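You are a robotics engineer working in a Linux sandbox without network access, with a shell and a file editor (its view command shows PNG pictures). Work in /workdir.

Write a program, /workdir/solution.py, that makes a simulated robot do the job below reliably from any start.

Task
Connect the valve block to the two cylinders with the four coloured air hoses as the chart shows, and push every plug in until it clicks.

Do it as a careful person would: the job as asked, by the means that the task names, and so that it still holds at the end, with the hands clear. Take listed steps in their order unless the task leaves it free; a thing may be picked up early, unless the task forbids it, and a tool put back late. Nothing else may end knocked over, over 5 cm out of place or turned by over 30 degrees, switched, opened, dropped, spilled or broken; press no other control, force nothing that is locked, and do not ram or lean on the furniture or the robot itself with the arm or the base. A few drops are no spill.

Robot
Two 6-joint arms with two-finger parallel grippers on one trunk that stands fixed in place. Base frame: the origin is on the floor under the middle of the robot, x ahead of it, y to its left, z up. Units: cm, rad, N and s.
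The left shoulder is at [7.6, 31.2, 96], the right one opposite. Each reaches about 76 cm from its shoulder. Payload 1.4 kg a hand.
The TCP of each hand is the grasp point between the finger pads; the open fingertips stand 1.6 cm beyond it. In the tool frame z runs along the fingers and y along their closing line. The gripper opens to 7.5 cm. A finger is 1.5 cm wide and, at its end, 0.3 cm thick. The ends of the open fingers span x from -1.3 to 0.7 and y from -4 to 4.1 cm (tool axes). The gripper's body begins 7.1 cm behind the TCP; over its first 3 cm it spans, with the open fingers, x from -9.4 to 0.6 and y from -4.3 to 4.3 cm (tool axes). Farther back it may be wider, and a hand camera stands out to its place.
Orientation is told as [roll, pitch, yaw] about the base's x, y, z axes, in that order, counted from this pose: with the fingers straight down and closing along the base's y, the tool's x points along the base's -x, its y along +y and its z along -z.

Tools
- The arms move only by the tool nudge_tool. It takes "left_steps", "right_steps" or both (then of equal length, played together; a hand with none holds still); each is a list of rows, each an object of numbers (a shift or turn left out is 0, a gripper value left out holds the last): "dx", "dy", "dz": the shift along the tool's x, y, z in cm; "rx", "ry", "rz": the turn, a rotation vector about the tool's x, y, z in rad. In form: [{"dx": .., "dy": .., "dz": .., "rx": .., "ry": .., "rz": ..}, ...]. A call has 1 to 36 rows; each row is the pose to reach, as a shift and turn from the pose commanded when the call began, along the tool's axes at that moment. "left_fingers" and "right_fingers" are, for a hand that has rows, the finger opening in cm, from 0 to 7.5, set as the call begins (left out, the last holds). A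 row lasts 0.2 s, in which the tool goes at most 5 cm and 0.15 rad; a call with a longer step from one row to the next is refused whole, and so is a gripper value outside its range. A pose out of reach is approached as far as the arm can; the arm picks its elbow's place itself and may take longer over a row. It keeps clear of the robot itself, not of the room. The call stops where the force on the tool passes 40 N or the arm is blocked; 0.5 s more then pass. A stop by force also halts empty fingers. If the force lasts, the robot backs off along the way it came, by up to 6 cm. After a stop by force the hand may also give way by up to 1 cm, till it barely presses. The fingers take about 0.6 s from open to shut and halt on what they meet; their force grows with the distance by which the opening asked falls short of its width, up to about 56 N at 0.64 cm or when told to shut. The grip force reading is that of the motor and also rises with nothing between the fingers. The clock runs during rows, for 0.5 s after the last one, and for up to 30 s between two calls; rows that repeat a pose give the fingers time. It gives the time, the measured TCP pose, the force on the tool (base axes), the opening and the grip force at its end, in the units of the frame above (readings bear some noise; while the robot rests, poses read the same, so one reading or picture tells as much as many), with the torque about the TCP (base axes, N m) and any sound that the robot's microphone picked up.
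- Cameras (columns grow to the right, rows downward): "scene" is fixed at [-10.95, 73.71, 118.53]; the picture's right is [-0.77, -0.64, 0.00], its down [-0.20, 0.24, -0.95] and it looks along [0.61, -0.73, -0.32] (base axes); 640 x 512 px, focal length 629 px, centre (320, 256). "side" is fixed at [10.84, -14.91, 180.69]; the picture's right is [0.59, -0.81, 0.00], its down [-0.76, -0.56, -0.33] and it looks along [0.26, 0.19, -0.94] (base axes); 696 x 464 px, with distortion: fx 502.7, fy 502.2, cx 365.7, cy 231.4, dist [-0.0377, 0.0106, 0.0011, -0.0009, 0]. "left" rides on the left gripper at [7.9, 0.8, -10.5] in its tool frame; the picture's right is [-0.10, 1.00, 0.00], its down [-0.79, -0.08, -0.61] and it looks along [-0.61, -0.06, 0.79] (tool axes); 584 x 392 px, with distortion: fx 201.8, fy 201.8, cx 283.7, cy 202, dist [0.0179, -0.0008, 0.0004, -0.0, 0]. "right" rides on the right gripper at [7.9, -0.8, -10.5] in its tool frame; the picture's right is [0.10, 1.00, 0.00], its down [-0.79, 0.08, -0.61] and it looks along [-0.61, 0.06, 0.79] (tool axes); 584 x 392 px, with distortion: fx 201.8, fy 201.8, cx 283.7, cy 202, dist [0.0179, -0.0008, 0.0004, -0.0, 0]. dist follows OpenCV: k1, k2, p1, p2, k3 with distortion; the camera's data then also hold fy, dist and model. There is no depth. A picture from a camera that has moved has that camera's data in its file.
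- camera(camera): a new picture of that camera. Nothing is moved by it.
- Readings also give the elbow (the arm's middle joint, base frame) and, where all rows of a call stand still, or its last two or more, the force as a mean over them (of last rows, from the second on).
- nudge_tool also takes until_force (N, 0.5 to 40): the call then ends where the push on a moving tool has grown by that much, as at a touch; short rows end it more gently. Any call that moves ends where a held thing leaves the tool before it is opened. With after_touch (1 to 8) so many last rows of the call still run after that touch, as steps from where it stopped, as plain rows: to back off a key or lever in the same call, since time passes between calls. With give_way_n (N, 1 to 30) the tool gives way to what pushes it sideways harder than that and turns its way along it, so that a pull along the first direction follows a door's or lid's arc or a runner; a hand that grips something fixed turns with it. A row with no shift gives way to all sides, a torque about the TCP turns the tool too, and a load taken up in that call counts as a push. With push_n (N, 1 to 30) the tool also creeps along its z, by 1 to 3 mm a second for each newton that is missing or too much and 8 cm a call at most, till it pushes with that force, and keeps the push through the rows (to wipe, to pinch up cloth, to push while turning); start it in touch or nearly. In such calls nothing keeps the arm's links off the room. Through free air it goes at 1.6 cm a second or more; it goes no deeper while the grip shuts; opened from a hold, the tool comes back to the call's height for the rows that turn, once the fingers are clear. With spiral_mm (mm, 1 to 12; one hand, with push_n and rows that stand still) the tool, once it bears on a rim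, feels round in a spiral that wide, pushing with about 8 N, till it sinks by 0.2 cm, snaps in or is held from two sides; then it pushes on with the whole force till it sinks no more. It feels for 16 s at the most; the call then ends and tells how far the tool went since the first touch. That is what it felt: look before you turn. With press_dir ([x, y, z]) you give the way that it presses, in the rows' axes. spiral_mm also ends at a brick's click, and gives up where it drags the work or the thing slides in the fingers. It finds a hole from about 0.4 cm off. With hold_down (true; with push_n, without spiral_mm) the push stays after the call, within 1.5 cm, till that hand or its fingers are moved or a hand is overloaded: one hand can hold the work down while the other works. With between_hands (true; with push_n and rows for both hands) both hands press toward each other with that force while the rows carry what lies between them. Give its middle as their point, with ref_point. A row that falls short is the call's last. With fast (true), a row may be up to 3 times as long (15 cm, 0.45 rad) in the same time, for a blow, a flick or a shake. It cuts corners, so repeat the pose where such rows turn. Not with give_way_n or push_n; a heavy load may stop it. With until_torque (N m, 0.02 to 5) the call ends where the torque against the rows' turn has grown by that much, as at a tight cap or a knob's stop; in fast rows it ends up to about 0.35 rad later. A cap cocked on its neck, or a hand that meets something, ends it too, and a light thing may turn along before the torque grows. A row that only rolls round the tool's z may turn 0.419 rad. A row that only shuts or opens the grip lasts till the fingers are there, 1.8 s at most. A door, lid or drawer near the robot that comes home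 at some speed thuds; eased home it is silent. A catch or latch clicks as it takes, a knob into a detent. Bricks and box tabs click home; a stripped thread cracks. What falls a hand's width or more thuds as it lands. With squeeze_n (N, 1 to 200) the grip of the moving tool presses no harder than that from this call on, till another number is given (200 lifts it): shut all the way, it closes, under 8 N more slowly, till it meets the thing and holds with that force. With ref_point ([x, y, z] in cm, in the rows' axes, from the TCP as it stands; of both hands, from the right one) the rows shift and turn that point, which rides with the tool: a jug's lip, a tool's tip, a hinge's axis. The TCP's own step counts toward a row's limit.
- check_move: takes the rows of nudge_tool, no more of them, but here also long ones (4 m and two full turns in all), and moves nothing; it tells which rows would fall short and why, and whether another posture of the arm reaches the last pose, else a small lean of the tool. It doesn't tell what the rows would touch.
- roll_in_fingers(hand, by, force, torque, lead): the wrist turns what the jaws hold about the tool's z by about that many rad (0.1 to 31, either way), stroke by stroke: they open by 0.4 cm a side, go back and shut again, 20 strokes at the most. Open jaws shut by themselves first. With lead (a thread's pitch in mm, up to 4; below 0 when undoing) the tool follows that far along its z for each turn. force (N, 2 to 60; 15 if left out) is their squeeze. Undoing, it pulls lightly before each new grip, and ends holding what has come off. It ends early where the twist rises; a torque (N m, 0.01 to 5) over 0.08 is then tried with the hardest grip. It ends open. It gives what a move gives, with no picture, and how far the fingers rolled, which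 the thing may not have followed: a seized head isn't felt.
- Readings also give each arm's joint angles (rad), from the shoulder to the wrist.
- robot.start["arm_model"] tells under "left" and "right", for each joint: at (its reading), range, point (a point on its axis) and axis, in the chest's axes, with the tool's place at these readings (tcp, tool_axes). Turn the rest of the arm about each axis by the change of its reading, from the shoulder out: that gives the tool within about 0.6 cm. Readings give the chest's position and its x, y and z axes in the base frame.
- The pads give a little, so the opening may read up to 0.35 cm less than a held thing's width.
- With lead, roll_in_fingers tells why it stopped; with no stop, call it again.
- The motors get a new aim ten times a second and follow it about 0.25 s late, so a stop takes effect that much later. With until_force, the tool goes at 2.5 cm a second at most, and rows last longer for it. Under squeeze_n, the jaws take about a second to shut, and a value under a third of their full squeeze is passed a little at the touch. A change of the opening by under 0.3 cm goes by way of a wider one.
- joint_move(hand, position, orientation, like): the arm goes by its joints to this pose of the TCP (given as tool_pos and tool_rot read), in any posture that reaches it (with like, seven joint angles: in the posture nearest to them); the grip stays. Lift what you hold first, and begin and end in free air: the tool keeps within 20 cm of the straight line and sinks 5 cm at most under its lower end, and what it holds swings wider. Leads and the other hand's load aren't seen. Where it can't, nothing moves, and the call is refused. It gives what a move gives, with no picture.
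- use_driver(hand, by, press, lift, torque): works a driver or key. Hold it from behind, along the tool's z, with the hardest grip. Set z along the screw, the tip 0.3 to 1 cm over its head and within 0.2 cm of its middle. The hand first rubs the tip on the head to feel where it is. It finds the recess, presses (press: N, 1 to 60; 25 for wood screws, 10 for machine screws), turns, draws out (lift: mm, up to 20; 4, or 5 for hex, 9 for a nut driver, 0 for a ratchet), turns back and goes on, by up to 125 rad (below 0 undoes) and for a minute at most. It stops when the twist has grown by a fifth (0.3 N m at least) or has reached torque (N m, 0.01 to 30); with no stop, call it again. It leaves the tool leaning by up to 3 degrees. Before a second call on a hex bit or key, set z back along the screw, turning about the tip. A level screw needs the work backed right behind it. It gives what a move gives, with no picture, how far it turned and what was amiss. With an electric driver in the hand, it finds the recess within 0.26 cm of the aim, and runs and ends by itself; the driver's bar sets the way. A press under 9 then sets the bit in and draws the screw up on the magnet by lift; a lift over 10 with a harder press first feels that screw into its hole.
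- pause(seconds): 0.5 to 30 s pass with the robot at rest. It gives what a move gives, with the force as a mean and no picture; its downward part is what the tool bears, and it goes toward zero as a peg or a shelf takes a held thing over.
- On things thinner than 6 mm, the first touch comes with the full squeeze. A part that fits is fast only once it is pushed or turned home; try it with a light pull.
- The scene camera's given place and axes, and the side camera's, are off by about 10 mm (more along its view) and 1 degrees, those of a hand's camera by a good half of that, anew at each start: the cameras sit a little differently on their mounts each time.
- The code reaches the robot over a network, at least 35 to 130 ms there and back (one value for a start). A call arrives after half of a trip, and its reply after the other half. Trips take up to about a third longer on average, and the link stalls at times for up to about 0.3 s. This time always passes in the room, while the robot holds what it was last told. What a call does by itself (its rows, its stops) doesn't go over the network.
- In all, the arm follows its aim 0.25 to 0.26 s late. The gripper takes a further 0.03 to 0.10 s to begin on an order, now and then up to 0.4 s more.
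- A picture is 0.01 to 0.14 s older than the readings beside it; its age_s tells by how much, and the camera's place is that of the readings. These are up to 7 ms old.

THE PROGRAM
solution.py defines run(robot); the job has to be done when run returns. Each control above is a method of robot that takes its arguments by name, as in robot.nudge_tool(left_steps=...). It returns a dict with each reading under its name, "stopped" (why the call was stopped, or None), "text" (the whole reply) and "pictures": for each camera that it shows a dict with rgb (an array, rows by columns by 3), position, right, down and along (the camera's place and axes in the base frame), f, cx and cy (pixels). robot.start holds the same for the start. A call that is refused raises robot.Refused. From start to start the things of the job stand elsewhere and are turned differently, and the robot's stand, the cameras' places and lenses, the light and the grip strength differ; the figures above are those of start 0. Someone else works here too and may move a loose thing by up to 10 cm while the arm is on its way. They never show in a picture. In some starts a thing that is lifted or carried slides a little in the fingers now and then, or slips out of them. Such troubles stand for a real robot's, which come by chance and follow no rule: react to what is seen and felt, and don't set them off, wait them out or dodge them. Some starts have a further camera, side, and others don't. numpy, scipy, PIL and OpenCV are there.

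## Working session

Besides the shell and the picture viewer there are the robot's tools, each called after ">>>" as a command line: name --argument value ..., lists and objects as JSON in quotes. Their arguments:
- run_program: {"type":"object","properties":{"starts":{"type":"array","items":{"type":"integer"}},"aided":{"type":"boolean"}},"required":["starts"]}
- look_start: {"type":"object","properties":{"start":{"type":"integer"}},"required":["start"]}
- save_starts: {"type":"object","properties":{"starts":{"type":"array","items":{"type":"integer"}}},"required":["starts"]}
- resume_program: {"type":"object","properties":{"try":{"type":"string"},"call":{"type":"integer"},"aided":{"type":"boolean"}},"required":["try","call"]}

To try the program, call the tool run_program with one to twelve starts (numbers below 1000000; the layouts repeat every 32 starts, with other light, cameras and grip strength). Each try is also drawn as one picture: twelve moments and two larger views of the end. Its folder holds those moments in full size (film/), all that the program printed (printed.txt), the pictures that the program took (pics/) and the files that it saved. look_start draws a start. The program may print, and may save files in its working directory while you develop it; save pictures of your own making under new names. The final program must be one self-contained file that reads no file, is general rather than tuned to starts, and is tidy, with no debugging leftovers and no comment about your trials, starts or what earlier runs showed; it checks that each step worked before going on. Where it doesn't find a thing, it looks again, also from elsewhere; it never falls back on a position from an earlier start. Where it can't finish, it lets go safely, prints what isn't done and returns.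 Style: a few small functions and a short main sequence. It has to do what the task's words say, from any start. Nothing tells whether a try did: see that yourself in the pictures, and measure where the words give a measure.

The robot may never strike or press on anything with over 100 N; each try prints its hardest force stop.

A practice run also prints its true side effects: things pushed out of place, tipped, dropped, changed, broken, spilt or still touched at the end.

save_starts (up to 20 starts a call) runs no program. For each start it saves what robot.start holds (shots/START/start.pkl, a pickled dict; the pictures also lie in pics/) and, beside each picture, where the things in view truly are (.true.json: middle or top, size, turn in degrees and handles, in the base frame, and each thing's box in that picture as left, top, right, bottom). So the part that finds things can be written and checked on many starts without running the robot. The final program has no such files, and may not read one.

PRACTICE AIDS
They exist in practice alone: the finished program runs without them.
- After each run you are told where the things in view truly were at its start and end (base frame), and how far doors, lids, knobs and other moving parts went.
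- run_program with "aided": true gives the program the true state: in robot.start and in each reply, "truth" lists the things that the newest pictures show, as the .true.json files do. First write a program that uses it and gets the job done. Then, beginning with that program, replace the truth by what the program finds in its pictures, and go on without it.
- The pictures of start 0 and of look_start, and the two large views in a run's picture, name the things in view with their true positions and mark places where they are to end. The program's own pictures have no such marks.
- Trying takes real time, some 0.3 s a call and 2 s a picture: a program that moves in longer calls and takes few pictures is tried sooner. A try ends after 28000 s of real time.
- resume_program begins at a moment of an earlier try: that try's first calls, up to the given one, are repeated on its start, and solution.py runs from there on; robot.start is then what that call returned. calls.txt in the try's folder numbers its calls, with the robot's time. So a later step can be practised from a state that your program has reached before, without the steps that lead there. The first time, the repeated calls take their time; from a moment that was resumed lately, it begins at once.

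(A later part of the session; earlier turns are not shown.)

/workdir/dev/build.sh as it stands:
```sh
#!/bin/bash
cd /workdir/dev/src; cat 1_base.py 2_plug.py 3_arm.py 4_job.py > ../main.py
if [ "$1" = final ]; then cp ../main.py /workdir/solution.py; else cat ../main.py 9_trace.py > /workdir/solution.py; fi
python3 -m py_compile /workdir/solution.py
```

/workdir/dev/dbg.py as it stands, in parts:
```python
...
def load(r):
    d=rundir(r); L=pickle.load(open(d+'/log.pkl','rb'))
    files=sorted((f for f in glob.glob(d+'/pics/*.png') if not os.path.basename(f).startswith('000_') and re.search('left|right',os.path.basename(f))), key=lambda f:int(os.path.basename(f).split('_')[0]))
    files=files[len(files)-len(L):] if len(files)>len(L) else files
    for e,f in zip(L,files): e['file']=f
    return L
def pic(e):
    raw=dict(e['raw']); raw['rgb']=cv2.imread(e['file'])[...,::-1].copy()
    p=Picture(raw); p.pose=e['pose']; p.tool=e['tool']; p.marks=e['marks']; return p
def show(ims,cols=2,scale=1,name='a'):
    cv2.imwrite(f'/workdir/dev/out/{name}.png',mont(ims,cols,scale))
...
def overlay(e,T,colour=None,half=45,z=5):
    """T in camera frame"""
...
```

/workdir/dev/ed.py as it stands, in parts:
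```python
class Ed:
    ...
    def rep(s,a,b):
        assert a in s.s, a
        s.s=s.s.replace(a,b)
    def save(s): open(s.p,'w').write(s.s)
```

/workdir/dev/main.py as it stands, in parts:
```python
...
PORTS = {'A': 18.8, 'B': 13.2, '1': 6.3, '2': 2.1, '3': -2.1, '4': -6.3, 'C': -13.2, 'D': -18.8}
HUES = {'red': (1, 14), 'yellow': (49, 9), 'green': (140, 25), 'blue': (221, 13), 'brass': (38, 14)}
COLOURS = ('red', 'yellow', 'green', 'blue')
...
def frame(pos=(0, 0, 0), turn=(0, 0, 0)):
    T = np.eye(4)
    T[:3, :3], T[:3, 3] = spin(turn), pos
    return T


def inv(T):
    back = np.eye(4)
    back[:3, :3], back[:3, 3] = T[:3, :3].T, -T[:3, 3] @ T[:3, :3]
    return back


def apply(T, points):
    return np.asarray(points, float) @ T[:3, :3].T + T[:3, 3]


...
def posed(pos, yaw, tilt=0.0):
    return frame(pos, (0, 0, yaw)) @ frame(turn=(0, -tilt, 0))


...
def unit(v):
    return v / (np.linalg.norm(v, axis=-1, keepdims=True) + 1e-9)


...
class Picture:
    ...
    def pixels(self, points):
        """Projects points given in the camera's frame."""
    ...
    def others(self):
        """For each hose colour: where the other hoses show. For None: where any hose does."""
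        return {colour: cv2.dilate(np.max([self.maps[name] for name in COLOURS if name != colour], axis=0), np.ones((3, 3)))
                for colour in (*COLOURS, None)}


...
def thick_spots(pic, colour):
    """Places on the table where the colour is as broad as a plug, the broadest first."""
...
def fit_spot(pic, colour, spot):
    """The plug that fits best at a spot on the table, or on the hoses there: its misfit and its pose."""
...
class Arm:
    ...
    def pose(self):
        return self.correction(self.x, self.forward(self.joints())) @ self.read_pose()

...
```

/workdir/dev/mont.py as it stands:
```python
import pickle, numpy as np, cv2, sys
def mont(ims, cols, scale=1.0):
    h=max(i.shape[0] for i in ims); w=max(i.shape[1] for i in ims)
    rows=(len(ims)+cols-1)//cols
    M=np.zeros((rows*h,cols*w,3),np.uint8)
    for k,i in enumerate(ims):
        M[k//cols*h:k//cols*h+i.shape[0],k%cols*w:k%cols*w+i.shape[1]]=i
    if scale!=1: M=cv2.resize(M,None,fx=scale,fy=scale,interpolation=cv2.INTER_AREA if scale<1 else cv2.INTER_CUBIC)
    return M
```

View /workdir/dev/out/a.png

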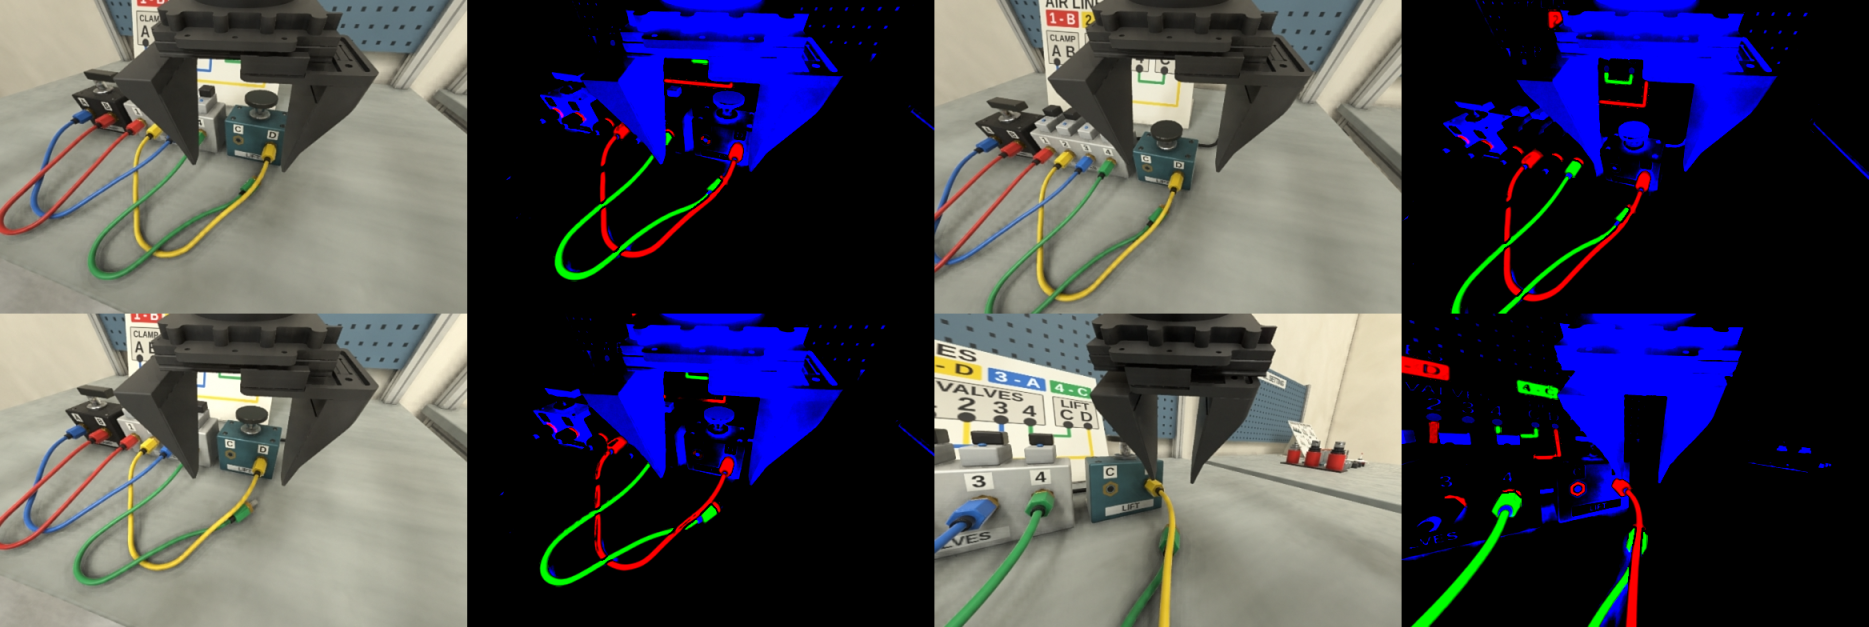

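```bash
cd /workdir; sed -n 301,380p runs/030_start15/trace.txt | cut -c1-170 | grep -v "let_go\|study\|locate\|plan_step"; sed -n 484,516p runs/030_start15/trace.txt | cut -c1-150 | grep -v "let_go\|study\|locate\|plan_step"
```

```text
387   643  lay_down  green right <-0.3 -0.1 0.70 y-157 p-17> None -> None 
391   648    free_plugs  pic129/11 green -> [<-4.9 -13.7 0.97 y-177 p2>] 
393   650   refind pic130/12 green <-4.9 -13.7 0.97 y-177 p2> 1 -> <-5.0 -13.8 1.33 y-178 p18> 
395   654  take  green Plan(right <-4.9 -13.7 0.97 y-177 p2> lean 0.60 turn True at 0.5,-0.0 None) -> False 
397   656    free_plugs  pic131/9 green -> [<-5.3 -13.8 1.57 y-177 p3>] 
399   658   refind pic132/12 green <-5.3 -13.8 1.57 y-177 p3> 1 -> <-5.0 -13.8 1.32 y-175 p19> 
401   662  take  green Plan(right <-5.3 -13.8 1.57 y-177 p3> lean 0.60 turn True at 0.5,-0.0 None) -> False 
403   664    free_plugs  pic133/9 green -> [<-5.0 -13.7 1.10 y-179 p3>] 
405   667   refind pic134/12 green <-5.0 -13.7 1.10 y-179 p3> 1 -> <-5.1 -14.1 1.76 y-164 p34> 
407   670  take  green Plan(right <-5.0 -13.7 1.10 y-179 p3> lean 0.64 turn True at 0.5,0.3 None) -> False 
409   672    free_plugs  pic135/9 green -> [<-5.1 -13.7 1.27 y-179 p3>] 
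411   675   refind pic136/12 green <-5.1 -13.7 1.27 y-179 p3> 1 -> <-4.9 -14.0 1.52 y-163 p33> 
413   678  take  green Plan(right <-5.1 -13.7 1.27 y-179 p3> lean 0.64 turn True at 0.5,0.3 None) -> False 
415   681    free_plugs  pic137/9 green -> [<-5.4 -13.8 1.62 y178 p2>] 
417   684   refind pic138/9 green <-5.4 -13.8 1.62 y178 p2> 1 -> <-4.9 -13.7 1.00 y178 p-7> 
419   686   refind pic139/7 green <-4.9 -13.7 1.00 y178 p-7> 1 -> <-4.8 -13.8 0.87 y176 p-6> 
421   687   refind pic140/6 green <-4.8 -13.8 0.87 y176 p-6> 0 -> <-4.8 -13.7 0.79 y176 p-6> 
424   692  take  green Plan(right <-5.4 -13.8 1.62 y178 p2> lean 0.52 turn True at 0.4,-0.2 None) -> True 
424   692  draw_out  Plan(right <-5.4 -13.8 1.62 y178 p2> lean 0.52 turn True at 0.4,-0.2 None) -> None 
424   692   rest_place  green right <0.4 -0.2 0.70 y-29 p-34> None -> <-7.6 -9.1 1.10 y-63 p0> 
425   698   carry right <-7.6 -9.6 6.00 y-92 p-34> -> None 
426   700  lay_down  green right <0.4 -0.2 0.70 y-29 p-34> None -> None 
430   706    free_plugs  pic141/8 green -> [<-2.3 -10.8 0.93 y10 p-2>] 
432   710   refind pic142/14 green <-2.3 -10.8 0.93 y10 p-2> 1 -> <-2.2 -10.8 0.90 y10 p-3> 
434   711   refind pic143/8 green <-2.2 -10.8 0.90 y10 p-3> 1 -> <-2.5 -11.0 0.84 y8 p-5> 
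436   712   refind pic144/11 green <-2.5 -11.0 0.84 y8 p-5> 0 -> <-2.5 -10.9 0.91 y8 p-5> 
440   717   measure_held right green True -> pic145/9 held [ 0.98  0.03 -0.94] pitch -11.6 w 1.87
440   717  take  green Plan(right <-2.3 -10.8 0.93 y10 p-2> lean 0.85 turn False at -0.7,0.0 C) -> True 
441   720  draw_out  Plan(right <-2.3 -10.8 0.93 y10 p-2> lean 0.85 turn False at -0.7,0.0 C) -> None 
442   722   carry right <-9.1 -13.2 6.23 y180 p-49> -> None 
442   722  bring_to_port  green right C -> True 
444   723    measure_held right green -> pic146/14 held [ 1.27  0.04 -1.07] pitch -11.6 w 1.87
444   723   tip_in_port right green C -> [-3.04 -0.03 -0.03]  TRUE (46.9,-8.3,78.5 t91) (41.7,-15.3,78.7 t95)
447   726    measure_held right green -> pic147/12 held [ 1.49  0.04 -1.1 ] pitch -11.7 w 1.87
447   726   tip_in_port right green C -> [-1.05  0.03  0.56]  TRUE (46.9,-8.3,78.5 t91) (43.5,-15.2,79.3 t96)
450   733   push from [-0.41 -0.09  0.25] F 5 -> False [0.3 0.  2.1]
451   733    measure_held right green -> pic148/11 held [ 0.69 -0.   -0.9 ] pitch -11.7 w 1.87
451   733   tip_in_port right green C -> [-0.09  0.12  0.42]  TRUE (46.9,-8.3,78.5 t91) (45.3,-15.1,79.1 t96)
452   736   push from [0.02 0.01 0.39] F 0 -> False [ 1.  -0.4 -0.5]
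453   736    measure_held right green -> pic149/13 held [ 1.53  0.1  -1.15] pitch -12.0 w 1.86
453   736   tip_in_port right green C -> [-2.49 -0.03 -0.25]  TRUE (46.9,-8.3,78.5 t91) (42.0,-15.3,78.5 t95)
455   737    measure_held right green -> pic150/14 held [ 1.66  0.08 -1.17] pitch -12.0 w 1.86
455   737   tip_in_port right green C -> [-2.66  0.01  0.53]  TRUE (46.9,-8.3,78.5 t91) (41.7,-15.2,79.3 t96)
458   740    measure_held right green -> pic151/12 held [ 1.73  0.09 -1.2 ] pitch -12.1 w 1.86
458   740   tip_in_port right green C -> [-1.46 -0.04  0.36]  TRUE (46.9,-8.3,78.5 t91) (42.8,-15.3,79.2 t95)
461   746   push from [-0.56 -0.09  0.32] F 5 -> False [-2.9 -1.9  2.5]
462   746    measure_held right green -> pic152/11 held [ 1.61  0.05 -1.15] pitch -12.1 w 1.86
462   746   tip_in_port right green C -> [0.83 0.21 0.43]  TRUE (46.9,-8.3,78.5 t91) (45.3,-15.0,79.2 t96)
463   752   push from [ 0.86 -0.09  0.37] F 22 -> False [-1.8  0.3  1.6]
464   752    measure_held right green -> pic153/11 held [ 0.76  0.   -0.92] pitch -12.1 w 1.86
464   752   tip_in_port right green C -> [-0.01  0.22  0.32]  TRUE (46.9,-8.3,78.5 t91) (45.3,-15.0,79.1 t95)
465   756   push from [0.1  0.08 0.32] F 0 -> False [ 2.9  2.3 -2.4]
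466   756    measure_held right green -> pic154/13 held [ 1.57  0.12 -1.17] pitch -12.4 w 1.86
466   756   tip_in_port right green C -> [-2.54 -0.02 -0.35]  TRUE (46.9,-8.3,78.5 t91) (41.9,-15.3,78.4 t96)
468   757    measure_held right green -> pic155/15 held [ 8.35  0.69 -4.28] pitch -18.2 w 1.86
468   757   tip_in_port right green C -> [ 4.5   0.74 -1.54]  TRUE (46.9,-8.3,78.5 t91) (41.7,-15.1,79.1 t96)
564   939    free_plugs  pic190/11 green -> [<-4.7 -13.1 0.87 y-2 p0>] 
566   943   refind pic191/12 green <-4.7 -13.1 0.87 y-2 p0> 1 -> None 
568   946  take  green Plan(right <-4.7 -13.1 0.87 y-2 p0> lean 0.65 turn False at -0.5,0.0 C) -> False 
570   948    free_plugs  pic192/9 green -> [<-4.7 -13.1 0.89 y-2 p1>] 
572   951   refind pic193/12 green <-4.7 -13.1 0.89 y-2 p1> 1 -> None 
574   954  take  green Plan(right <-4.7 -13.1 0.89 y-2 p1> lean 0.65 turn False at -0.5,0.0 C) -> False 
576   956    free_plugs  pic194/9 green -> [<-4.6 -13.1 0.93 y-2 p2>] 
578   959   refind pic195/11 green <-4.6 -13.1 0.93 y-2 p2> 1 -> <-4.7 -13.1 0.90 y-2 p-2> 
580   961   refind pic196/8 green <-4.7 -13.1 0.90 y-2 p-2> 1 -> <-4.7 -13.2 0.90 y-3 p-3> 
582   962   refind pic197/6 green <-4.7 -13.2 0.90 y-3 p0> 0 -> <-4.5 -13.1 0.85 y-3 p-0> 
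585   966  take  green Plan(right <-4.6 -13.1 0.93 y-2 p2> lean 0.55 turn False at -0.4,-0.2 None) -> True 
586   969  draw_out  Plan(right <-4.6 -13.1 0.93 y-2 p2> lean 0.55 turn False at -0.4,-0.2 None) -> None 
586   969   rest_place  green right <-0.4 -0.2 0.70 y-157 p-34> None -> <-7.6 -6.1 1.10 y0 p0> 
587   972   carry right <-8.0 -6.3 6.00 y-157 p-34> -> None 
588   973  lay_down  green right <-0.4 -0.2 0.70 y-157 p-34> None -> None 
592   978    free_plugs  pic198/9 green -> [<-2.0 -1.8 1.28 y51 p-15>] 
596   989  take  green Plan(right <-1.8 -2.3 0.90 y24 p0> lean 0.30 turn False at -13.9,0.0 None) -> True 
597   992  draw_out  Plan(right <-1.8 -2.3 0.90 y24 p0> lean 0.30 turn False at -13.9,0.0 None) -> None 
```

```bash
cd /workdir/dev; cat > q.py <<'E'
from dbg import *
L=load((30,15))
ims=[]
for k,P in ((129,posed((-4.9,-13.7,.9),0)),(191,posed((-4.7,-13.1,.9),0))):
    ims+=overlay(L[k],inv(L[k]['pose'])@P,'green',40,4)
for k in (146,147,148,154):
    p=pic(L[k]); 
    T=inv(L[k]['pose'])@L[k]['tool']@L[k+1]['held']
    ims+=overlay(L[k],T,'green',40,4)
show(ims,4,1)
E
python3 q.py
```

```text
(no output)
```

View /workdir/dev/out/a.png

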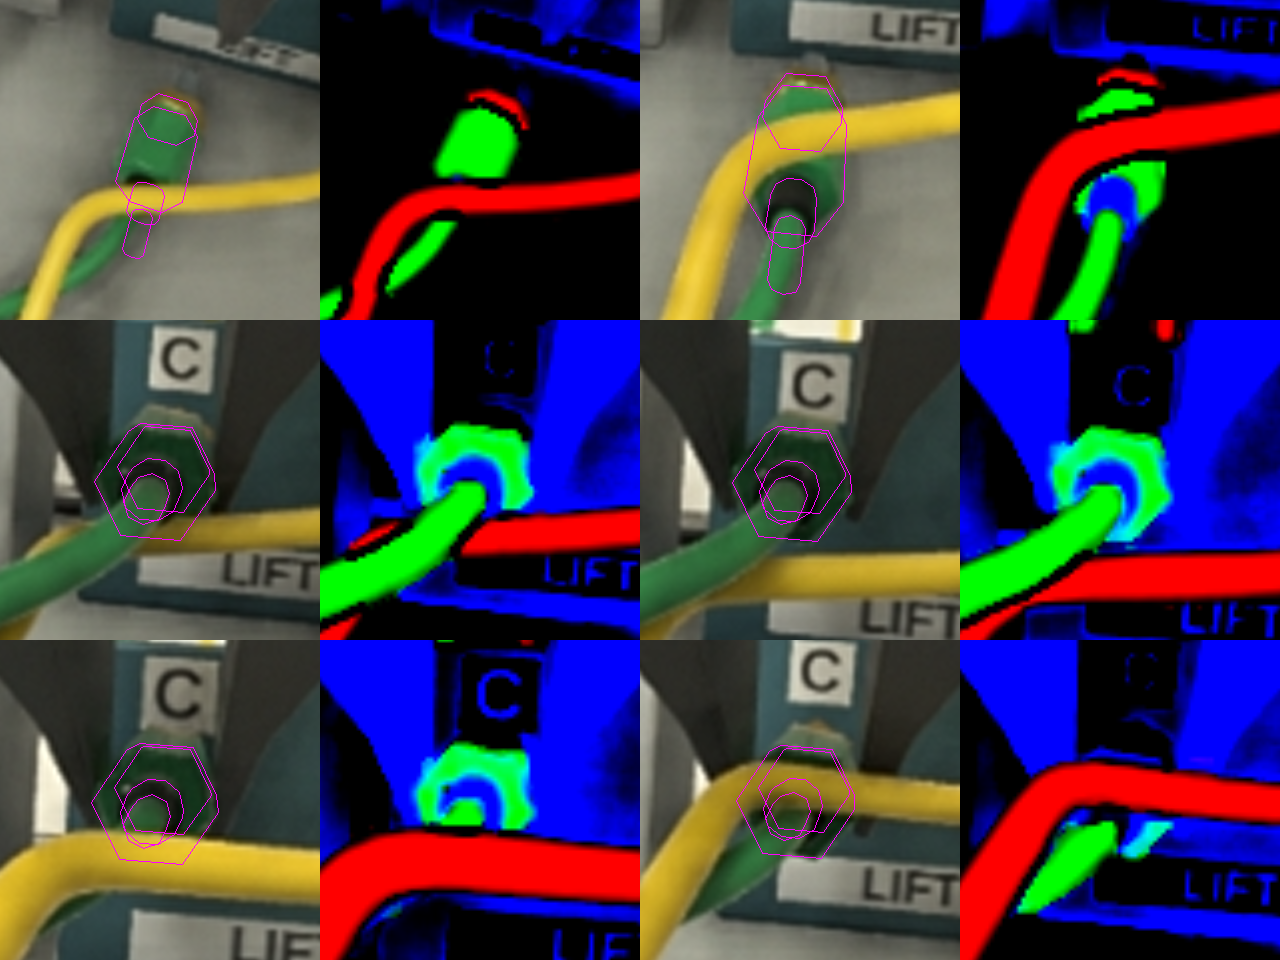

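```bash
cd /workdir; cat > dev/land.py <<'E'
import glob,re,sys
for d in sorted(sum([glob.glob(f'/workdir/runs/{r}_start*') for r in sys.argv[1:]],[])):
    L=open(d+'/trace.txt').read().split('\n'); out=[]
    for c in ('yellow','blue','red','green'):
        s=''
        for i,l in enumerate(L):
            if f'bring_to_port  {c}' in l and 'swing' in L[i-2]:
                m=re.search(r'<(\S+) (\S+) \S+ y(\S+)',L[i-1]); s=f'{m[1]:>5},{m[2]:>5},{m[3]:>4}' if m else '   none         '
                n=next((x for x in L[i:] if f' locate  {c}' in x),'')
                m=re.search(r'<(\S+) (\S+) \S+ y(\S+)',n); s+=f' >{m[1]:>5},{m[2]:>5},{m[3]:>4}' if m else ' > none'
        out.append(s)
    print(d.split('/')[-1].replace('_start','/').ljust(7),' | '.join(o.ljust(34) for o in out))
E
python3 dev/land.py 022 023 028 030
```

```text
022/16   -8.8,-11.6, -33 > -8.3,-10.7, -40 |  -7.1, 10.3,  24 > -8.0,  8.2,  33 |    none          > -3.7, 13.3,  10 |    none          > -4.1,-13.9, -16
022/26   -8.6, -8.5, -24 > -5.6, -8.8, -28 |  -6.9,  9.9,  23 > -6.2,  9.1,  29 |  -6.1, 17.2,  28 > -3.8, 13.5,  11 |    none          > -4.1,-14.1, -17
022/3    -9.5,-10.2, -29 > -7.6,-10.4, -39 |  -6.9, 11.0,  30 > -6.8,  9.8,  35 |  -7.4, 14.9,  14 > -5.3, 16.0,  17 |    none          > -3.8,-13.6, -13
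022/6    -8.7, -9.6, -28 > -6.9, -9.8, -34 |  -6.6,  7.7,  11 > -5.0,  7.3,  19 |                                    |  -4.8,-14.0,  -2 > -3.5,-12.6,  -7
023/16   -8.8,-10.4, 143 > -7.5,-10.3, -37 |  -1.4, -2.4,  50 > -1.4,  3.6,  80 |  -8.9, 22.3,  36 > -9.0, 20.6,  39 |  -6.8,-15.2, -18 > -3.4,-13.7, -13
023/21   -8.9, -9.3, -26 > -6.9, -9.7, -35 |  -6.4,  9.5,  21 > -5.8,  8.5,  28 |    none          > -3.5, 13.1,   9 |  -6.7,-16.0, -24 > -4.2,-14.3, -17
023/23   -7.7,  0.3,  17 > -6.2, -2.8,  -4 |  -6.4,  9.6,  19 > -5.9,  8.6,  27 |  -6.3, 15.4,  18 > -3.6, 14.5,  13 |    none          > -3.6,-10.6, -13
023/6    -8.4,-12.2, -32 > -8.0,-10.8, -39 |  -6.9, 10.3,  24 > -6.3,  9.5,  32 |  -6.6, 14.7,  16 > -6.1, 14.2,  22 |    none          > -4.2,-14.2, -14
028/16   -9.4,-10.3, -30 > -7.9,-10.4, -40 |  -8.4,  9.4,  25 > -6.8,  9.3,  32 |    none          > -3.4,  6.7,  -4 |    none          > -4.6,-14.4, -18
028/23   -9.0, -1.2,   9 > -7.7, -4.6, -13 |  -7.0,  9.4,  21 > -6.2,  8.8,  28 |  -7.2, 16.4,  25 > -4.2, 15.3,  17 |  -5.2,-12.1,   9 > -3.9,-12.9, -16
028/3    -7.7,-10.3, -25 > -6.9, -9.7, -35 |  -7.5, 10.4,  25 > -6.8,  9.5,  33 |  -8.2, 15.9,  18 > -6.8, 16.5,  22 |    none          > -4.4,-14.3, -17
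028/6    -9.5,-10.4, -31 > -8.0,-10.6, -39 |  -8.3, 11.3,  29 > -7.7, 10.4,  40 |  -5.7, 13.6,  10 > -4.9, 12.6,  10 |    none          > -3.8,-13.4, -10
030/0    -6.6, -9.0, -20 > -5.6, -8.5, -26 |  -7.1, 10.0,  26 > -6.6,  9.1,  33 |  -6.9, 14.6,   9 > -5.1, 15.9,  18 |  -8.0,-14.8, -11 > -6.6,-15.8, -18
030/12   -8.0,-10.8, -27 > -7.2,-10.1, -37 |  -7.4, 13.0,  33 > -7.6, 11.6,  39 |  -7.5, 17.0,  29 > -4.8, 15.5,  20 |    none          > -3.9,-13.4, -11
030/14   -9.4,-12.2, -34 > -8.8,-11.3, -44 |    none          > -3.3, -3.0, -23 |    none          > -4.0, 13.9,  13 |    none          > -3.5,-13.1, -10
030/15   -7.5,-10.5, -24 > -6.9, -9.6, -35 |  -7.2, 10.1,  23 > -6.5,  8.9,  31 |  -4.8, 16.8,  28 > -3.6, 13.6,  11 |  -8.1,-16.2, -18 > none           
030/18   -6.7, -8.3, -19 > -5.3, -8.1, -25 |  -7.4,  6.6,  10 > -4.6,  7.3,  20 |  -7.9, 18.0,  39 > -4.1, 13.6,  11 |  -7.3,-16.5, -25 > -3.6,-13.0, -10
030/2   -10.9, -0.1,-178 >-10.5,-11.9, -47 |  -7.8, 10.5,  25 > -7.1,  9.9,  33 |  -6.0, 14.4,  15 > -3.4, 11.7,   3 |  -6.5,-13.7,  -9 > -4.4,-13.7, -14
030/28   -6.4, -8.1, -16 > -4.9, -8.0, -24 |  -6.4,  9.0,  20 > -5.6,  8.3,  26 |  -6.5, 16.6,  26 > -4.0, 13.8,  13 |  -7.9,-16.1, -26 > -4.5,-14.3, -17
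030/29   -8.2, -6.2, -15 > -5.7, -7.4, -21 |  -8.0, 10.9,  26 > -7.3, 10.2,  35 |  -8.7, 15.5,  24 > -5.4, 15.9,  24 |  -5.5,-12.3,   1 > -3.8,-12.1, -14
030/5    -7.7,-10.0, -24 > -6.8, -9.4, -32 |  -7.9, 11.6,  30 > -7.4, 10.0,  38 |    none          > -3.4, 12.5,   7 |  -6.8,-16.1, -24 > -4.1,-14.0, -16
030/7    -6.8, -9.2, -21 > -5.9, -8.6, -29 |  -7.8,  9.6,  24 > -6.7,  9.1,  31 |    none          > -3.4, 12.5,   7 |  -7.2,-16.8, -29 > -3.3,-11.8,  -3
030/8                                      |  -7.8, 11.1,  27 > -7.4,  9.8,  36 |  -6.5, 16.4,  27 > -3.4, 12.5,   7 |  -7.9,-13.6, -10 > -5.6,-15.2, -18
030/9    -8.6,-10.6, -28 > -7.4,-10.6, -35 |  -7.9, 11.0,  27 > -7.3,  9.9,  36 |    none          > -3.6, 13.0,   9 |  -6.5,-16.8, -27 > -3.3,-11.3,  -0
```

```bash
cd /workdir/dev; cat bench.py ev.py; cat ed.py; cat tr.sh; cat t.py res.py res.sh
```

```text
"""collect (picture, colour, guess, truth) for locate/refind pictures"""
from dbg import *
import re
RUNS=[(20,10),(20,1),(21,23),(21,16),(21,3),(21,22),(22,26),(22,6),(22,16),(22,3),(23,6),(23,23),(23,16),(23,21)]
def block(L):
    for e in L[::-1]:
        ys=[t['centre'] for t in e['truth'] or [] if t['name']=='yellow plug' and abs(t['centre'][2]-78.5)<.15 and abs(t['centre'][0]-46.8)<.25]
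        if len(ys)==2: return np.array([48.0,(ys[0][1]+ys[1][1])/2+(18.8-2.1)/2,74])
cases=[]
for r in RUNS:
    try: L=load(r)
    except Exception as ex: print(r,ex); continue
    b=block(L); seen=[]
    if b is None: print(r,'no block'); continue
    for line in open(rundir(r)+'/trace.txt'):
        m=re.search(r'(refind|free_plugs) +pic(\d+)/\d+ (\w+) (.*)',line)
        if not m: continue
        e=L[int(m[2])]; ps=[[float(v) for v in g] for g in re.findall(r'<(\S+) (\S+) (\S+) y(\S+) p(\S+?)>',m[4])]
        tr=[(np.array(t['centre'])-b,t.get('tilt',90)) for t in e['truth'] or [] if t['name']==m[3]+' plug']
        if not tr: continue
        for g in (ps[:1] if m[1]=='refind' else ps):
            c,tilt=min(tr,key=lambda t:np.linalg.norm(t[0][:2]-g[:2]))
            if np.linalg.norm(c[:2]-g[:2])>6: continue
            key=np.r_[c,e['pose'][:3,3]/3]
            if any(np.linalg.norm(key-k)<0.9 for k in seen): continue
            seen.append(key)
            cases.append(dict(kind=m[1],run=r,k=int(m[2]),e={k:v for k,v in e.items() if k!='truth'},colour=m[3],guess=g,centre=c,tilt=tilt))
print(len(cases), sum(c['tilt']<82 for c in cases), sum(c['centre'][2]>1.6 for c in cases))
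pickle.dump(cases,open('out/cases.pkl','wb'))
from dbg import *
import main, importlib, time
from multiprocessing import Pool
cases=pickle.load(open('out/cases.pkl','rb'))
def guess(c): g=c['guess']; return posed(g[:3],np.radians(g[3]),np.radians(g[4]))
def score(c,W):
    d=c['centre']-apply(W,(0.7,0,0)); d=spin((0,0,heading(W))).T@d
    return np.r_[-d, abs(np.degrees(np.arcsin(W[2,0])))-abs(90-c['tilt'])]
def report(name,sel,R):
    R=np.array(R); tilted=np.array([abs(90-c['tilt'])>8 or c['centre'][2]>1.3 for c in sel])
    for lab,m in (('flat',~tilted),('tilt',tilted)):
        r=R[m]; print(f"{name:10s}{lab} n={m.sum():3d} err50/90/99 {np.percentile(r[:,0],[50,90,99])} >.5:{(r[:,0]>.5).sum()} >.3:{(r[:,0]>.3).sum()} mean {r[:,1:].mean(0)} sd {r[:,1:].std(0)} bad {(np.linalg.norm(r[:,1:4],axis=1)>.9).sum()}")
def run_all(f,sel):
    with Pool(2) as p: return p.map(f,sel,chunksize=8)
class Ed:
    def __init__(s,n): s.p='/workdir/dev/src/'+n; s.s=open(s.p).read()
    def sub(s,a,b,new):
        i=s.s.index(a); j=s.s.index(b,i+1); s.s=s.s[:i]+new+s.s[j:]
    def rep(s,a,b):
        assert a in s.s, a
        s.s=s.s.replace(a,b)
    def save(s): open(s.p,'w').write(s.s)
#!/bin/bash
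# short trace: tr.sh RUN START
grep -v "refind\|free_plugs\|measure_held\|let_go\|looks_seated.*True\|plan_step\|is_clear\| swing \|bring_to_port.*True\|None snap\| carry \|draw_out\|rest_place\|read_chart\|calibrate\|snap.* 12[0-9]\.[0-9]\]\|tip.*\[-[123]\.\|F 22 -> True\| connect " /workdir/runs/$(printf %03d $1)_start$2/trace.txt -h | sed 's/ turn False//; s/left/L/; s/right/R/; s/tip_in_port/tip/; s/-> False \[.*\]$//' | cut -c1-${3:-150}
import sys; sys.path.insert(0, '/workdir/dev'); import res
def run(robot):
    job = res.restore(globals(), robot, 28, 23, 316, '2D3A1B4')
    print(plug_in(job, 'green', job.arms[1], 'C'))
"""state of an earlier try, for resume_program"""
import pickle
def restore(ns, robot, run, start, call, seated):
    class R:
        def __getattr__(s, n): return getattr(robot, n)
    r = R(); r.start = pickle.load(open(f'/workdir/shots/{start}/start.pkl', 'rb'))
    job = ns['Job'](r); job.wiring = {'red': ['1','B'], 'yellow': ['2','D'], 'blue': ['3','A'], 'green': ['4','C']}; job.seated = list(seated)
    L = [e for e in pickle.load(open('/workdir/runs/%03d_start%d/log.pkl' % (run, start), 'rb')) if e['n'] <= call]
    job.arms[0].readings.update(robot.nudge_tool(left_steps=[{}]))
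    for a in job.arms:
        e = [e for e in L if e['arm'] == a.name][-1]
        a.x, a.root, a.aim, a.parked = e['x'], a.root * 0 + 0.05 * ns['np'].diag(ns['np'].minimum(a.SPREAD, 1)), a.read_pose(), True
        if e is L[-1]: a.held, a.parked = e['held'], False
    return job
#!/bin/bash
cd /workdir/dev; ./build.sh; cat main.py t.py src/9_trace.py > /workdir/solution.py
```

```bash
cd /workdir/dev; cat > bench2.py <<'E'
"""study pictures with the true free plugs"""
from dbg import *
import re
def block(L):
    for e in L[::-1]:
        for col,mid in (('yellow',(18.8-2.1)/2),('blue',-(18.8-2.1)/2)):
            ys=[t['centre'] for t in e['truth'] or [] if t['name']==col+' plug' and abs(t['centre'][2]-78.5)<.15 and abs(t['centre'][0]-46.8)<.25]
            if len(ys)==2: return np.array([48.0,(ys[0][1]+ys[1][1])/2+mid,74])
cases=[]
for d in sorted(glob.glob('/workdir/runs/028_*')+glob.glob('/workdir/runs/030_*')):
    r=tuple(int(v) for v in re.findall(r'\d+',d)); L=load(r); b=block(L); seen=[]
    for line in open(d+'/trace.txt'):
        m=re.search(r'free_plugs +pic(\d+)/\d+ (\w+) (.*)',line)
        if not m: continue
        e=L[int(m[1])]
        if e['held'] is not None: continue
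        tr=[np.array(t['centre'])-b for t in e['truth'] or [] if t['name']==m[2]+' plug']
        free=[c for c in tr if c[2]<2.5 and np.linalg.norm(c-e['pose'][:3,3])<36]
        if not free: continue
        key=np.r_[free[0],e['pose'][:3,3]/3]
        if any(np.linalg.norm(key-k)<0.9 for k in seen): continue
        seen.append(key)
        cases.append(dict(run=r,k=int(m[1]),e={k:v for k,v in e.items() if k!='truth'},colour=m[2],free=free,all=tr))
print(len(cases)); pickle.dump(cases,open('out/cases2.pkl','wb'))
E
python3 bench2.py
cat > ev2.py <<'E'
from dbg import *
import main, sys
from multiprocessing import Pool
cases=pickle.load(open('out/cases2.pkl','rb'))
def one(c):
    p=pic(c['e']); out=[]
    fits=[main.fit_spot(p,c['colour'],s) for s in main.thick_spots(p,c['colour'])]
    for t in c['free']:
        near=[(err,np.linalg.norm((apply(T,(0.7,0,0))-t)[:2]), (t-T[:3,3])[:2]@T[:2,0]) for err,T in fits if np.linalg.norm((T[:3,3]-t)[:2])<2.2]
        out.append((c['run'],c['k'],c['colour'])+(min(near) if near else (9,9,0)))
    false=[err for err,T in fits if all(np.linalg.norm(np.cross(t-T[:3,3],unit(T[:3,3]-p.pose[:3,3])))>2.2 for t in c['all'])]
    return out,[(c['run'],c['k'],c['colour'],round(f,2)) for f in false if f<0.5]
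def evaluate(name):
    with Pool(2) as P: R=P.map(one,cases,chunksize=4)
    rows=sum((r[0] for r in R),[]); false=sum((r[1] for r in R),[])
    A=np.array([r[3:] for r in rows])
    print(name,len(rows),'nospot',(A[:,0]==9).sum(),'err>.3',((A[:,0]>.3)&(A[:,0]<9)).sum(),'accepted bad',((A[:,0]<.3)&(A[:,1]>.9)).sum(),'err pct',np.percentile(A[A[:,0]<9,0],[50,90,95]),'false',false)
    pickle.dump(rows,open(f'out/rows_{name}.pkl','wb'))
    return rows
E
cat > q.py <<'E'
from ev2 import *
rows=evaluate('base')
for r in rows:
    if r[3]>.3 or r[4]>.9: print(r[:3],np.array(r[3:]),end='; ')
E
time python3 q.py
```

```text
257
base 397 nospot 31 err>.3 14 accepted bad 4 err pct [0.06 0.17 0.25] false [((28, 6), 16, 'blue', np.float64(0.4)), ((30, 0), 16, 'blue', np.float64(0.42)), ((30, 0), 16, 'blue', np.float64(0.39)), ((30, 0), 16, 'blue', np.float64(0.4)), ((30, 0), 50, 'blue', np.float64(0.43)), ((30, 0), 50, 'blue', np.float64(0.43)), ((30, 0), 54, 'blue', np.float64(0.45)), ((30, 0), 54, 'blue', np.float64(0.37)), ((30, 0), 54, 'blue', np.float64(0.39)), ((30, 0), 63, 'blue', np.float64(0.4)), ((30, 14), 26, 'yellow', np.float64(0.25)), ((30, 2), 17, 'yellow', np.float64(0.49)), ((30, 5), 34, 'blue', np.float64(0.48)), ((30, 7), 26, 'yellow', np.float64(0.35)), ((30, 7), 26, 'yellow', np.float64(0.34)), ((30, 8), 23, 'yellow', np.float64(0.49)), ((30, 8), 30, 'yellow', np.float64(0.46)), ((30, 8), 34, 'yellow', np.float64(0.5)), ((30, 8), 44, 'yellow', np.float64(0.45)), ((30, 8), 118, 'yellow', np.float64(0.47)), ((30, 8), 119, 'yellow', np.float64(0.46)), ((30, 8), 130, 'yellow', np.float64(0.44)), ((30, 8), 141, 'yellow', np.float64(0.49)), ((30, 8), 171, 'yellow', np.float64(0.47)), ((30, 9), 26, 'yellow', np.float64(0.34))]
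((28, 23), 17, 'yellow') [9 9 0]; ((28, 23), 17, 'yellow') [9 9 0]; ((28, 23), 18, 'yellow') [9 9 0]; ((28, 23), 18, 'yellow') [9 9 0]; ((28, 23), 20, 'yellow') [9 9 0]; ((28, 23), 20, 'yellow') [9 9 0]; ((28, 23), 21, 'yellow') [9 9 0]; ((28, 23), 21, 'yellow') [0.36 0.37 0.82]; ((28, 23), 23, 'yellow') [9 9 0]; ((28, 23), 193, 'green') [9 9 0]; ((28, 23), 194, 'green') [9 9 0]; ((28, 23), 195, 'green') [ 0.43  1.25 -0.56]; ((28, 23), 196, 'green') [ 0.48  1.03 -0.35]; ((28, 23), 198, 'green') [ 0.45  0.88 -0.19]; ((28, 23), 199, 'green') [9 9 0]; ((28, 23), 201, 'green') [9 9 0]; ((30, 14), 43, 'blue') [0.34 0.29 0.41]; ((30, 14), 44, 'blue') [0.37 0.19 0.49]; ((30, 14), 45, 'blue') [ 0.11  2.59 -1.69]; ((30, 15), 92, 'green') [9 9 0]; ((30, 15), 93, 'green') [9 9 0]; ((30, 15), 94, 'green') [9 9 0]; ((30, 15), 101, 'green') [9 9 0]; ((30, 15), 111, 'green') [9 9 0]; ((30, 15), 112, 'green') [9 9 0]; ((30, 15), 113, 'green') [9 9 0]; ((30, 15), 114, 'green') [0.31 0.17 0.56]; ((30, 15), 115, 'green') [ 0.46  1.66 -0.85]; ((30, 15), 129, 'green') [ 0.23  1.51 -0.8 ]; ((30, 15), 131, 'green') [ 0.23  1.93 -1.22]; ((30, 18), 34, 'blue') [ 0.29  1.58 -0.86]; ((30, 28), 34, 'blue') [ 0.51  0.91 -0.02]; ((30, 28), 35, 'blue') [9 9 0]; ((30, 28), 36, 'blue') [0.35 0.12 0.65]; ((30, 8), 8, 'yellow') [9 9 0]; ((30, 8), 18, 'yellow') [9 9 0]; ((30, 8), 22, 'yellow') [9 9 0]; ((30, 8), 28, 'yellow') [9 9 0]; ((30, 8), 29, 'yellow') [9 9 0]; ((30, 8), 43, 'yellow') [9 9 0]; ((30, 8), 44, 'yellow') [9 9 0]; ((30, 8), 45, 'yellow') [0.59 1.76 0.51]; ((30, 8), 45, 'yellow') [ 0.59  2.2  -1.48]; ((30, 8), 118, 'yellow') [9 9 0]; ((30, 8), 122, 'yellow') [0.3  0.68 1.36]; ((30, 8), 122, 'yellow') [9 9 0]; ((30, 8), 141, 'yellow') [9 9 0]; ((30, 8), 177, 'yellow') [9 9 0]; ((30, 8), 177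, 'yellow') [0.51 1.61 1.16]; 
real	1m19.352s
user	2m33.682s
sys	0m2.008s
```

```bash
cd /workdir/dev; cat > q.py <<'E'
from ev2 import *
ims=[]
for r,k in (((30,14),26),((30,14),43),((30,14),45),((30,18),34),((30,28),34),((30,28),35),((30,8),18),((30,8),22),((30,7),26)):
    c=next(c for c in cases if c['run']==r and c['k']==k)
    T=inv(c['e']['pose'])@frame(c['free'][0]); ims+=overlay(c['e'],T@frame((0,0,0))*1,c['colour'],55,3)
show(ims,6,0.9)
E
python3 q.py
```

```text
(no output)
```

View /workdir/dev/out/a.png

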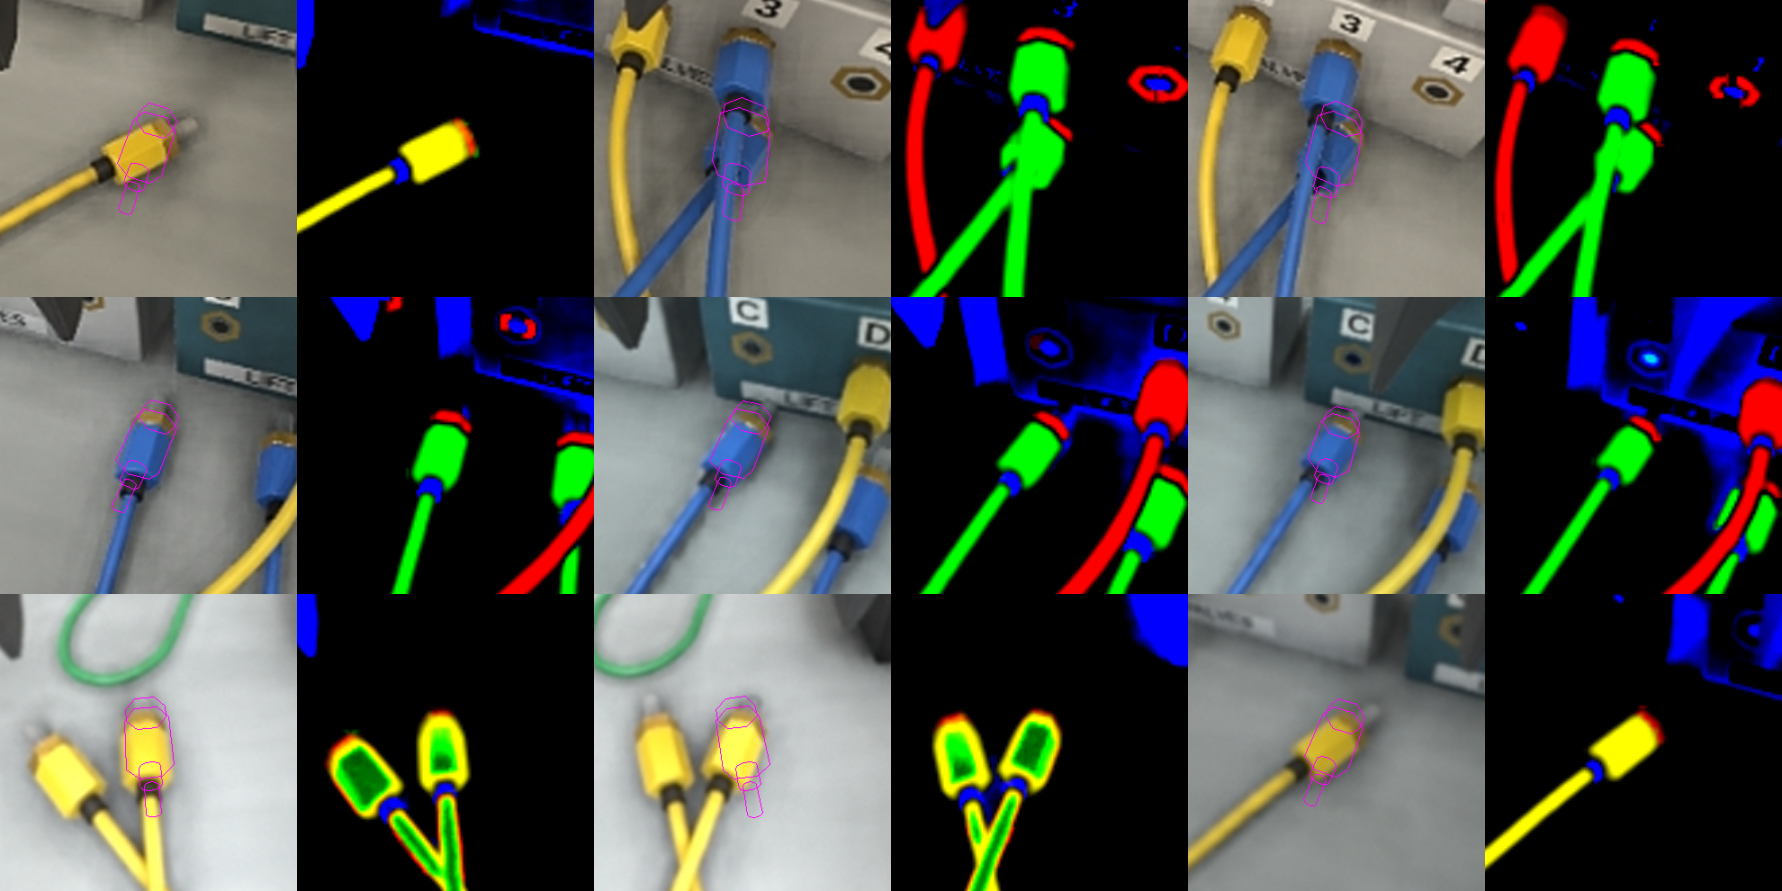

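```bash
cd /workdir/dev; cat > q.py <<'E'
from ev2 import *
from collections import defaultdict
H=defaultdict(list)
for c in cases:
    p=pic(c['e']); rgb=cv2.GaussianBlur(p.rgb,(0,0),.5); hsv=cv2.cvtColor(rgb,cv2.COLOR_RGB2HSV)
    for t in c['free']:
        u,v=p.pixels(apply(inv(p.pose),t-(0.7,0,0))).astype(int)
        w=hsv[v-8:v+9,u-8:u+9].reshape(-1,3)
        mid=HUES[c['colour']][0]; d=(w[:,0]-mid+180)%360-180
        m=(w[:,1]>0.4)&(abs(d)<35)
        if m.sum()>40: H[c['run'][1],c['colour']].append(np.c_[d[m]+mid,w[m,1]])
for s in sorted({k[0] for k in H}):
    print(s,' | '.join(f"{col} {np.percentile(np.concatenate(H[s,col])[:,0],[5,50,97]).round()} s{np.median(np.concatenate(H[s,col])[:,1]):.2f}" for col in COLOURS if (s,col) in H))
E
python3 q.py
```

```text
0 red [ 1.  2. 16.] s0.72 | yellow [45. 47. 49.] s0.78 | green [135. 139. 141.] s0.60 | blue [219. 220. 227.] s0.69
2 red [1. 2. 4.] s0.69 | yellow [47. 52. 58.] s0.72 | green [137. 140. 142.] s0.58 | blue [218. 219. 221.] s0.69
3 red [1. 2. 4.] s0.71 | yellow [45. 47. 48.] s0.79 | green [133. 139. 142.] s0.56 | blue [219. 219. 223.] s0.69
5 red [ 2.  2. 15.] s0.71 | yellow [46. 48. 50.] s0.78 | green [132. 139. 141.] s0.59 | blue [219. 219. 222.] s0.69
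6 red [2. 2. 6.] s0.71 | yellow [46. 48. 49.] s0.77 | green [135. 140. 142.] s0.58 | blue [219. 220. 223.] s0.68
7 red [1. 2. 3.] s0.71 | yellow [46. 48. 49.] s0.77 | green [135. 140. 142.] s0.59 | blue [218. 219. 222.] s0.69
8 red [1. 2. 3.] s0.70 | yellow [45. 51. 59.] s0.69 | green [134. 139. 141.] s0.57 | blue [218. 219. 223.] s0.67
9 red [2. 2. 5.] s0.71 | yellow [46. 47. 48.] s0.79 | green [136. 139. 141.] s0.57 | blue [218. 219. 220.] s0.69
12 red [1. 2. 6.] s0.71 | yellow [46. 47. 49.] s0.77 | green [135. 138. 141.] s0.57 | blue [218. 219. 223.] s0.68
14 red [1. 2. 6.] s0.73 | yellow [45. 48. 48.] s0.78 | green [135. 138. 140.] s0.58 | blue [219. 220. 223.] s0.69
15 red [1. 2. 5.] s0.72 | yellow [46. 48. 50.] s0.78 | green [126. 138. 141.] s0.57 | blue [218. 219. 221.] s0.69
16 red [1. 2. 9.] s0.68 | yellow [46. 48. 50.] s0.75 | green [137. 139. 141.] s0.57 | blue [218. 219. 222.] s0.69
18 red [1. 2. 4.] s0.71 | yellow [46. 47. 48.] s0.78 | green [135. 141. 144.] s0.56 | blue [218. 219. 222.] s0.69
23 red [1. 2. 5.] s0.70 | yellow [44. 47. 48.] s0.74 | green [129. 140. 142.] s0.58 | blue [218. 219. 222.] s0.70
28 red [1. 2. 4.] s0.71 | yellow [45. 47. 48.] s0.75 | green [138. 141. 142.] s0.56 | blue [217. 219. 221.] s0.68
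29 red [-0.  2.  6.] s0.71 | yellow [46. 48. 49.] s0.77 | green [136. 141. 146.] s0.57 | blue [218. 219. 222.] s0.69
```

```bash
cd /workdir/dev; python3 - <<'E'
from ed import Ed
e=Ed('1_base.py'); e.rep("'yellow': (49, 9)","'yellow': (54, 14)"); e.save()
E
./build.sh; cat > q.py <<'E'
from ev2 import *
import main
def bad(rows):
    for r in rows:
        if r[3]<9 and (r[3]>.3 or r[4]>.9): print(r[:3],np.array(r[3:]),end='; ')
    print()
bad(evaluate('hue'))
old=main.patch_round
def pr(pic,colour,T,stride):
    P=old(pic,colour,T,stride); u,v=P.pixels.T
    return P._replace(open=1-0.8*pic.others[colour][v,u]*(1-P.own))
main.patch_round=pr
bad(evaluate('open'))
E
python3 q.py | sed 's/false \[.*//'
```

```text
hue 397 nospot 17 err>.3 14 accepted bad 5 err pct [0.06 0.17 0.24] 
((28, 23), 21, 'yellow') [0.36 0.37 0.82]; ((28, 23), 194, 'green') [0.5  0.09 0.65]; ((28, 23), 195, 'green') [ 0.41  1.21 -0.52]; ((28, 23), 196, 'green') [ 0.46  1.12 -0.43]; ((28, 23), 198, 'green') [ 0.36  1.27 -0.57]; ((30, 14), 43, 'blue') [0.34 0.29 0.41]; ((30, 14), 44, 'blue') [0.37 0.19 0.49]; ((30, 14), 45, 'blue') [ 0.11  2.59 -1.69]; ((30, 15), 111, 'green') [ 0.54  1.93 -1.2 ]; ((30, 15), 112, 'green') [ 0.5   2.36 -1.54]; ((30, 15), 113, 'green') [ 0.5   1.67 -0.96]; ((30, 15), 115, 'green') [ 0.45  1.67 -0.86]; ((30, 15), 129, 'green') [ 0.23  1.49 -0.79]; ((30, 15), 131, 'green') [ 0.22  1.76 -1.06]; ((30, 18), 34, 'blue') [ 0.29  1.58 -0.86]; ((30, 28), 34, 'blue') [ 0.51  0.91 -0.02]; ((30, 28), 36, 'blue') [0.35 0.12 0.65]; ((30, 8), 122, 'yellow') [0.3  0.68 1.36]; ((30, 8), 177, 'yellow') [0.28 0.99 1.68]; 
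open 397 nospot 17 err>.3 4 accepted bad 2 err pct [0.06 0.14 0.19] 
((28, 23), 21, 'yellow') [0.36 0.37 0.82]; ((30, 14), 43, 'blue') [0.34 0.29 0.41]; ((30, 14), 44, 'blue') [0.37 0.19 0.49]; ((30, 14), 45, 'blue') [ 0.11  2.58 -1.69]; ((30, 8), 122, 'yellow') [0.3  0.68 1.36]; ((30, 8), 177, 'yellow') [0.28 0.99 1.68]; 
```

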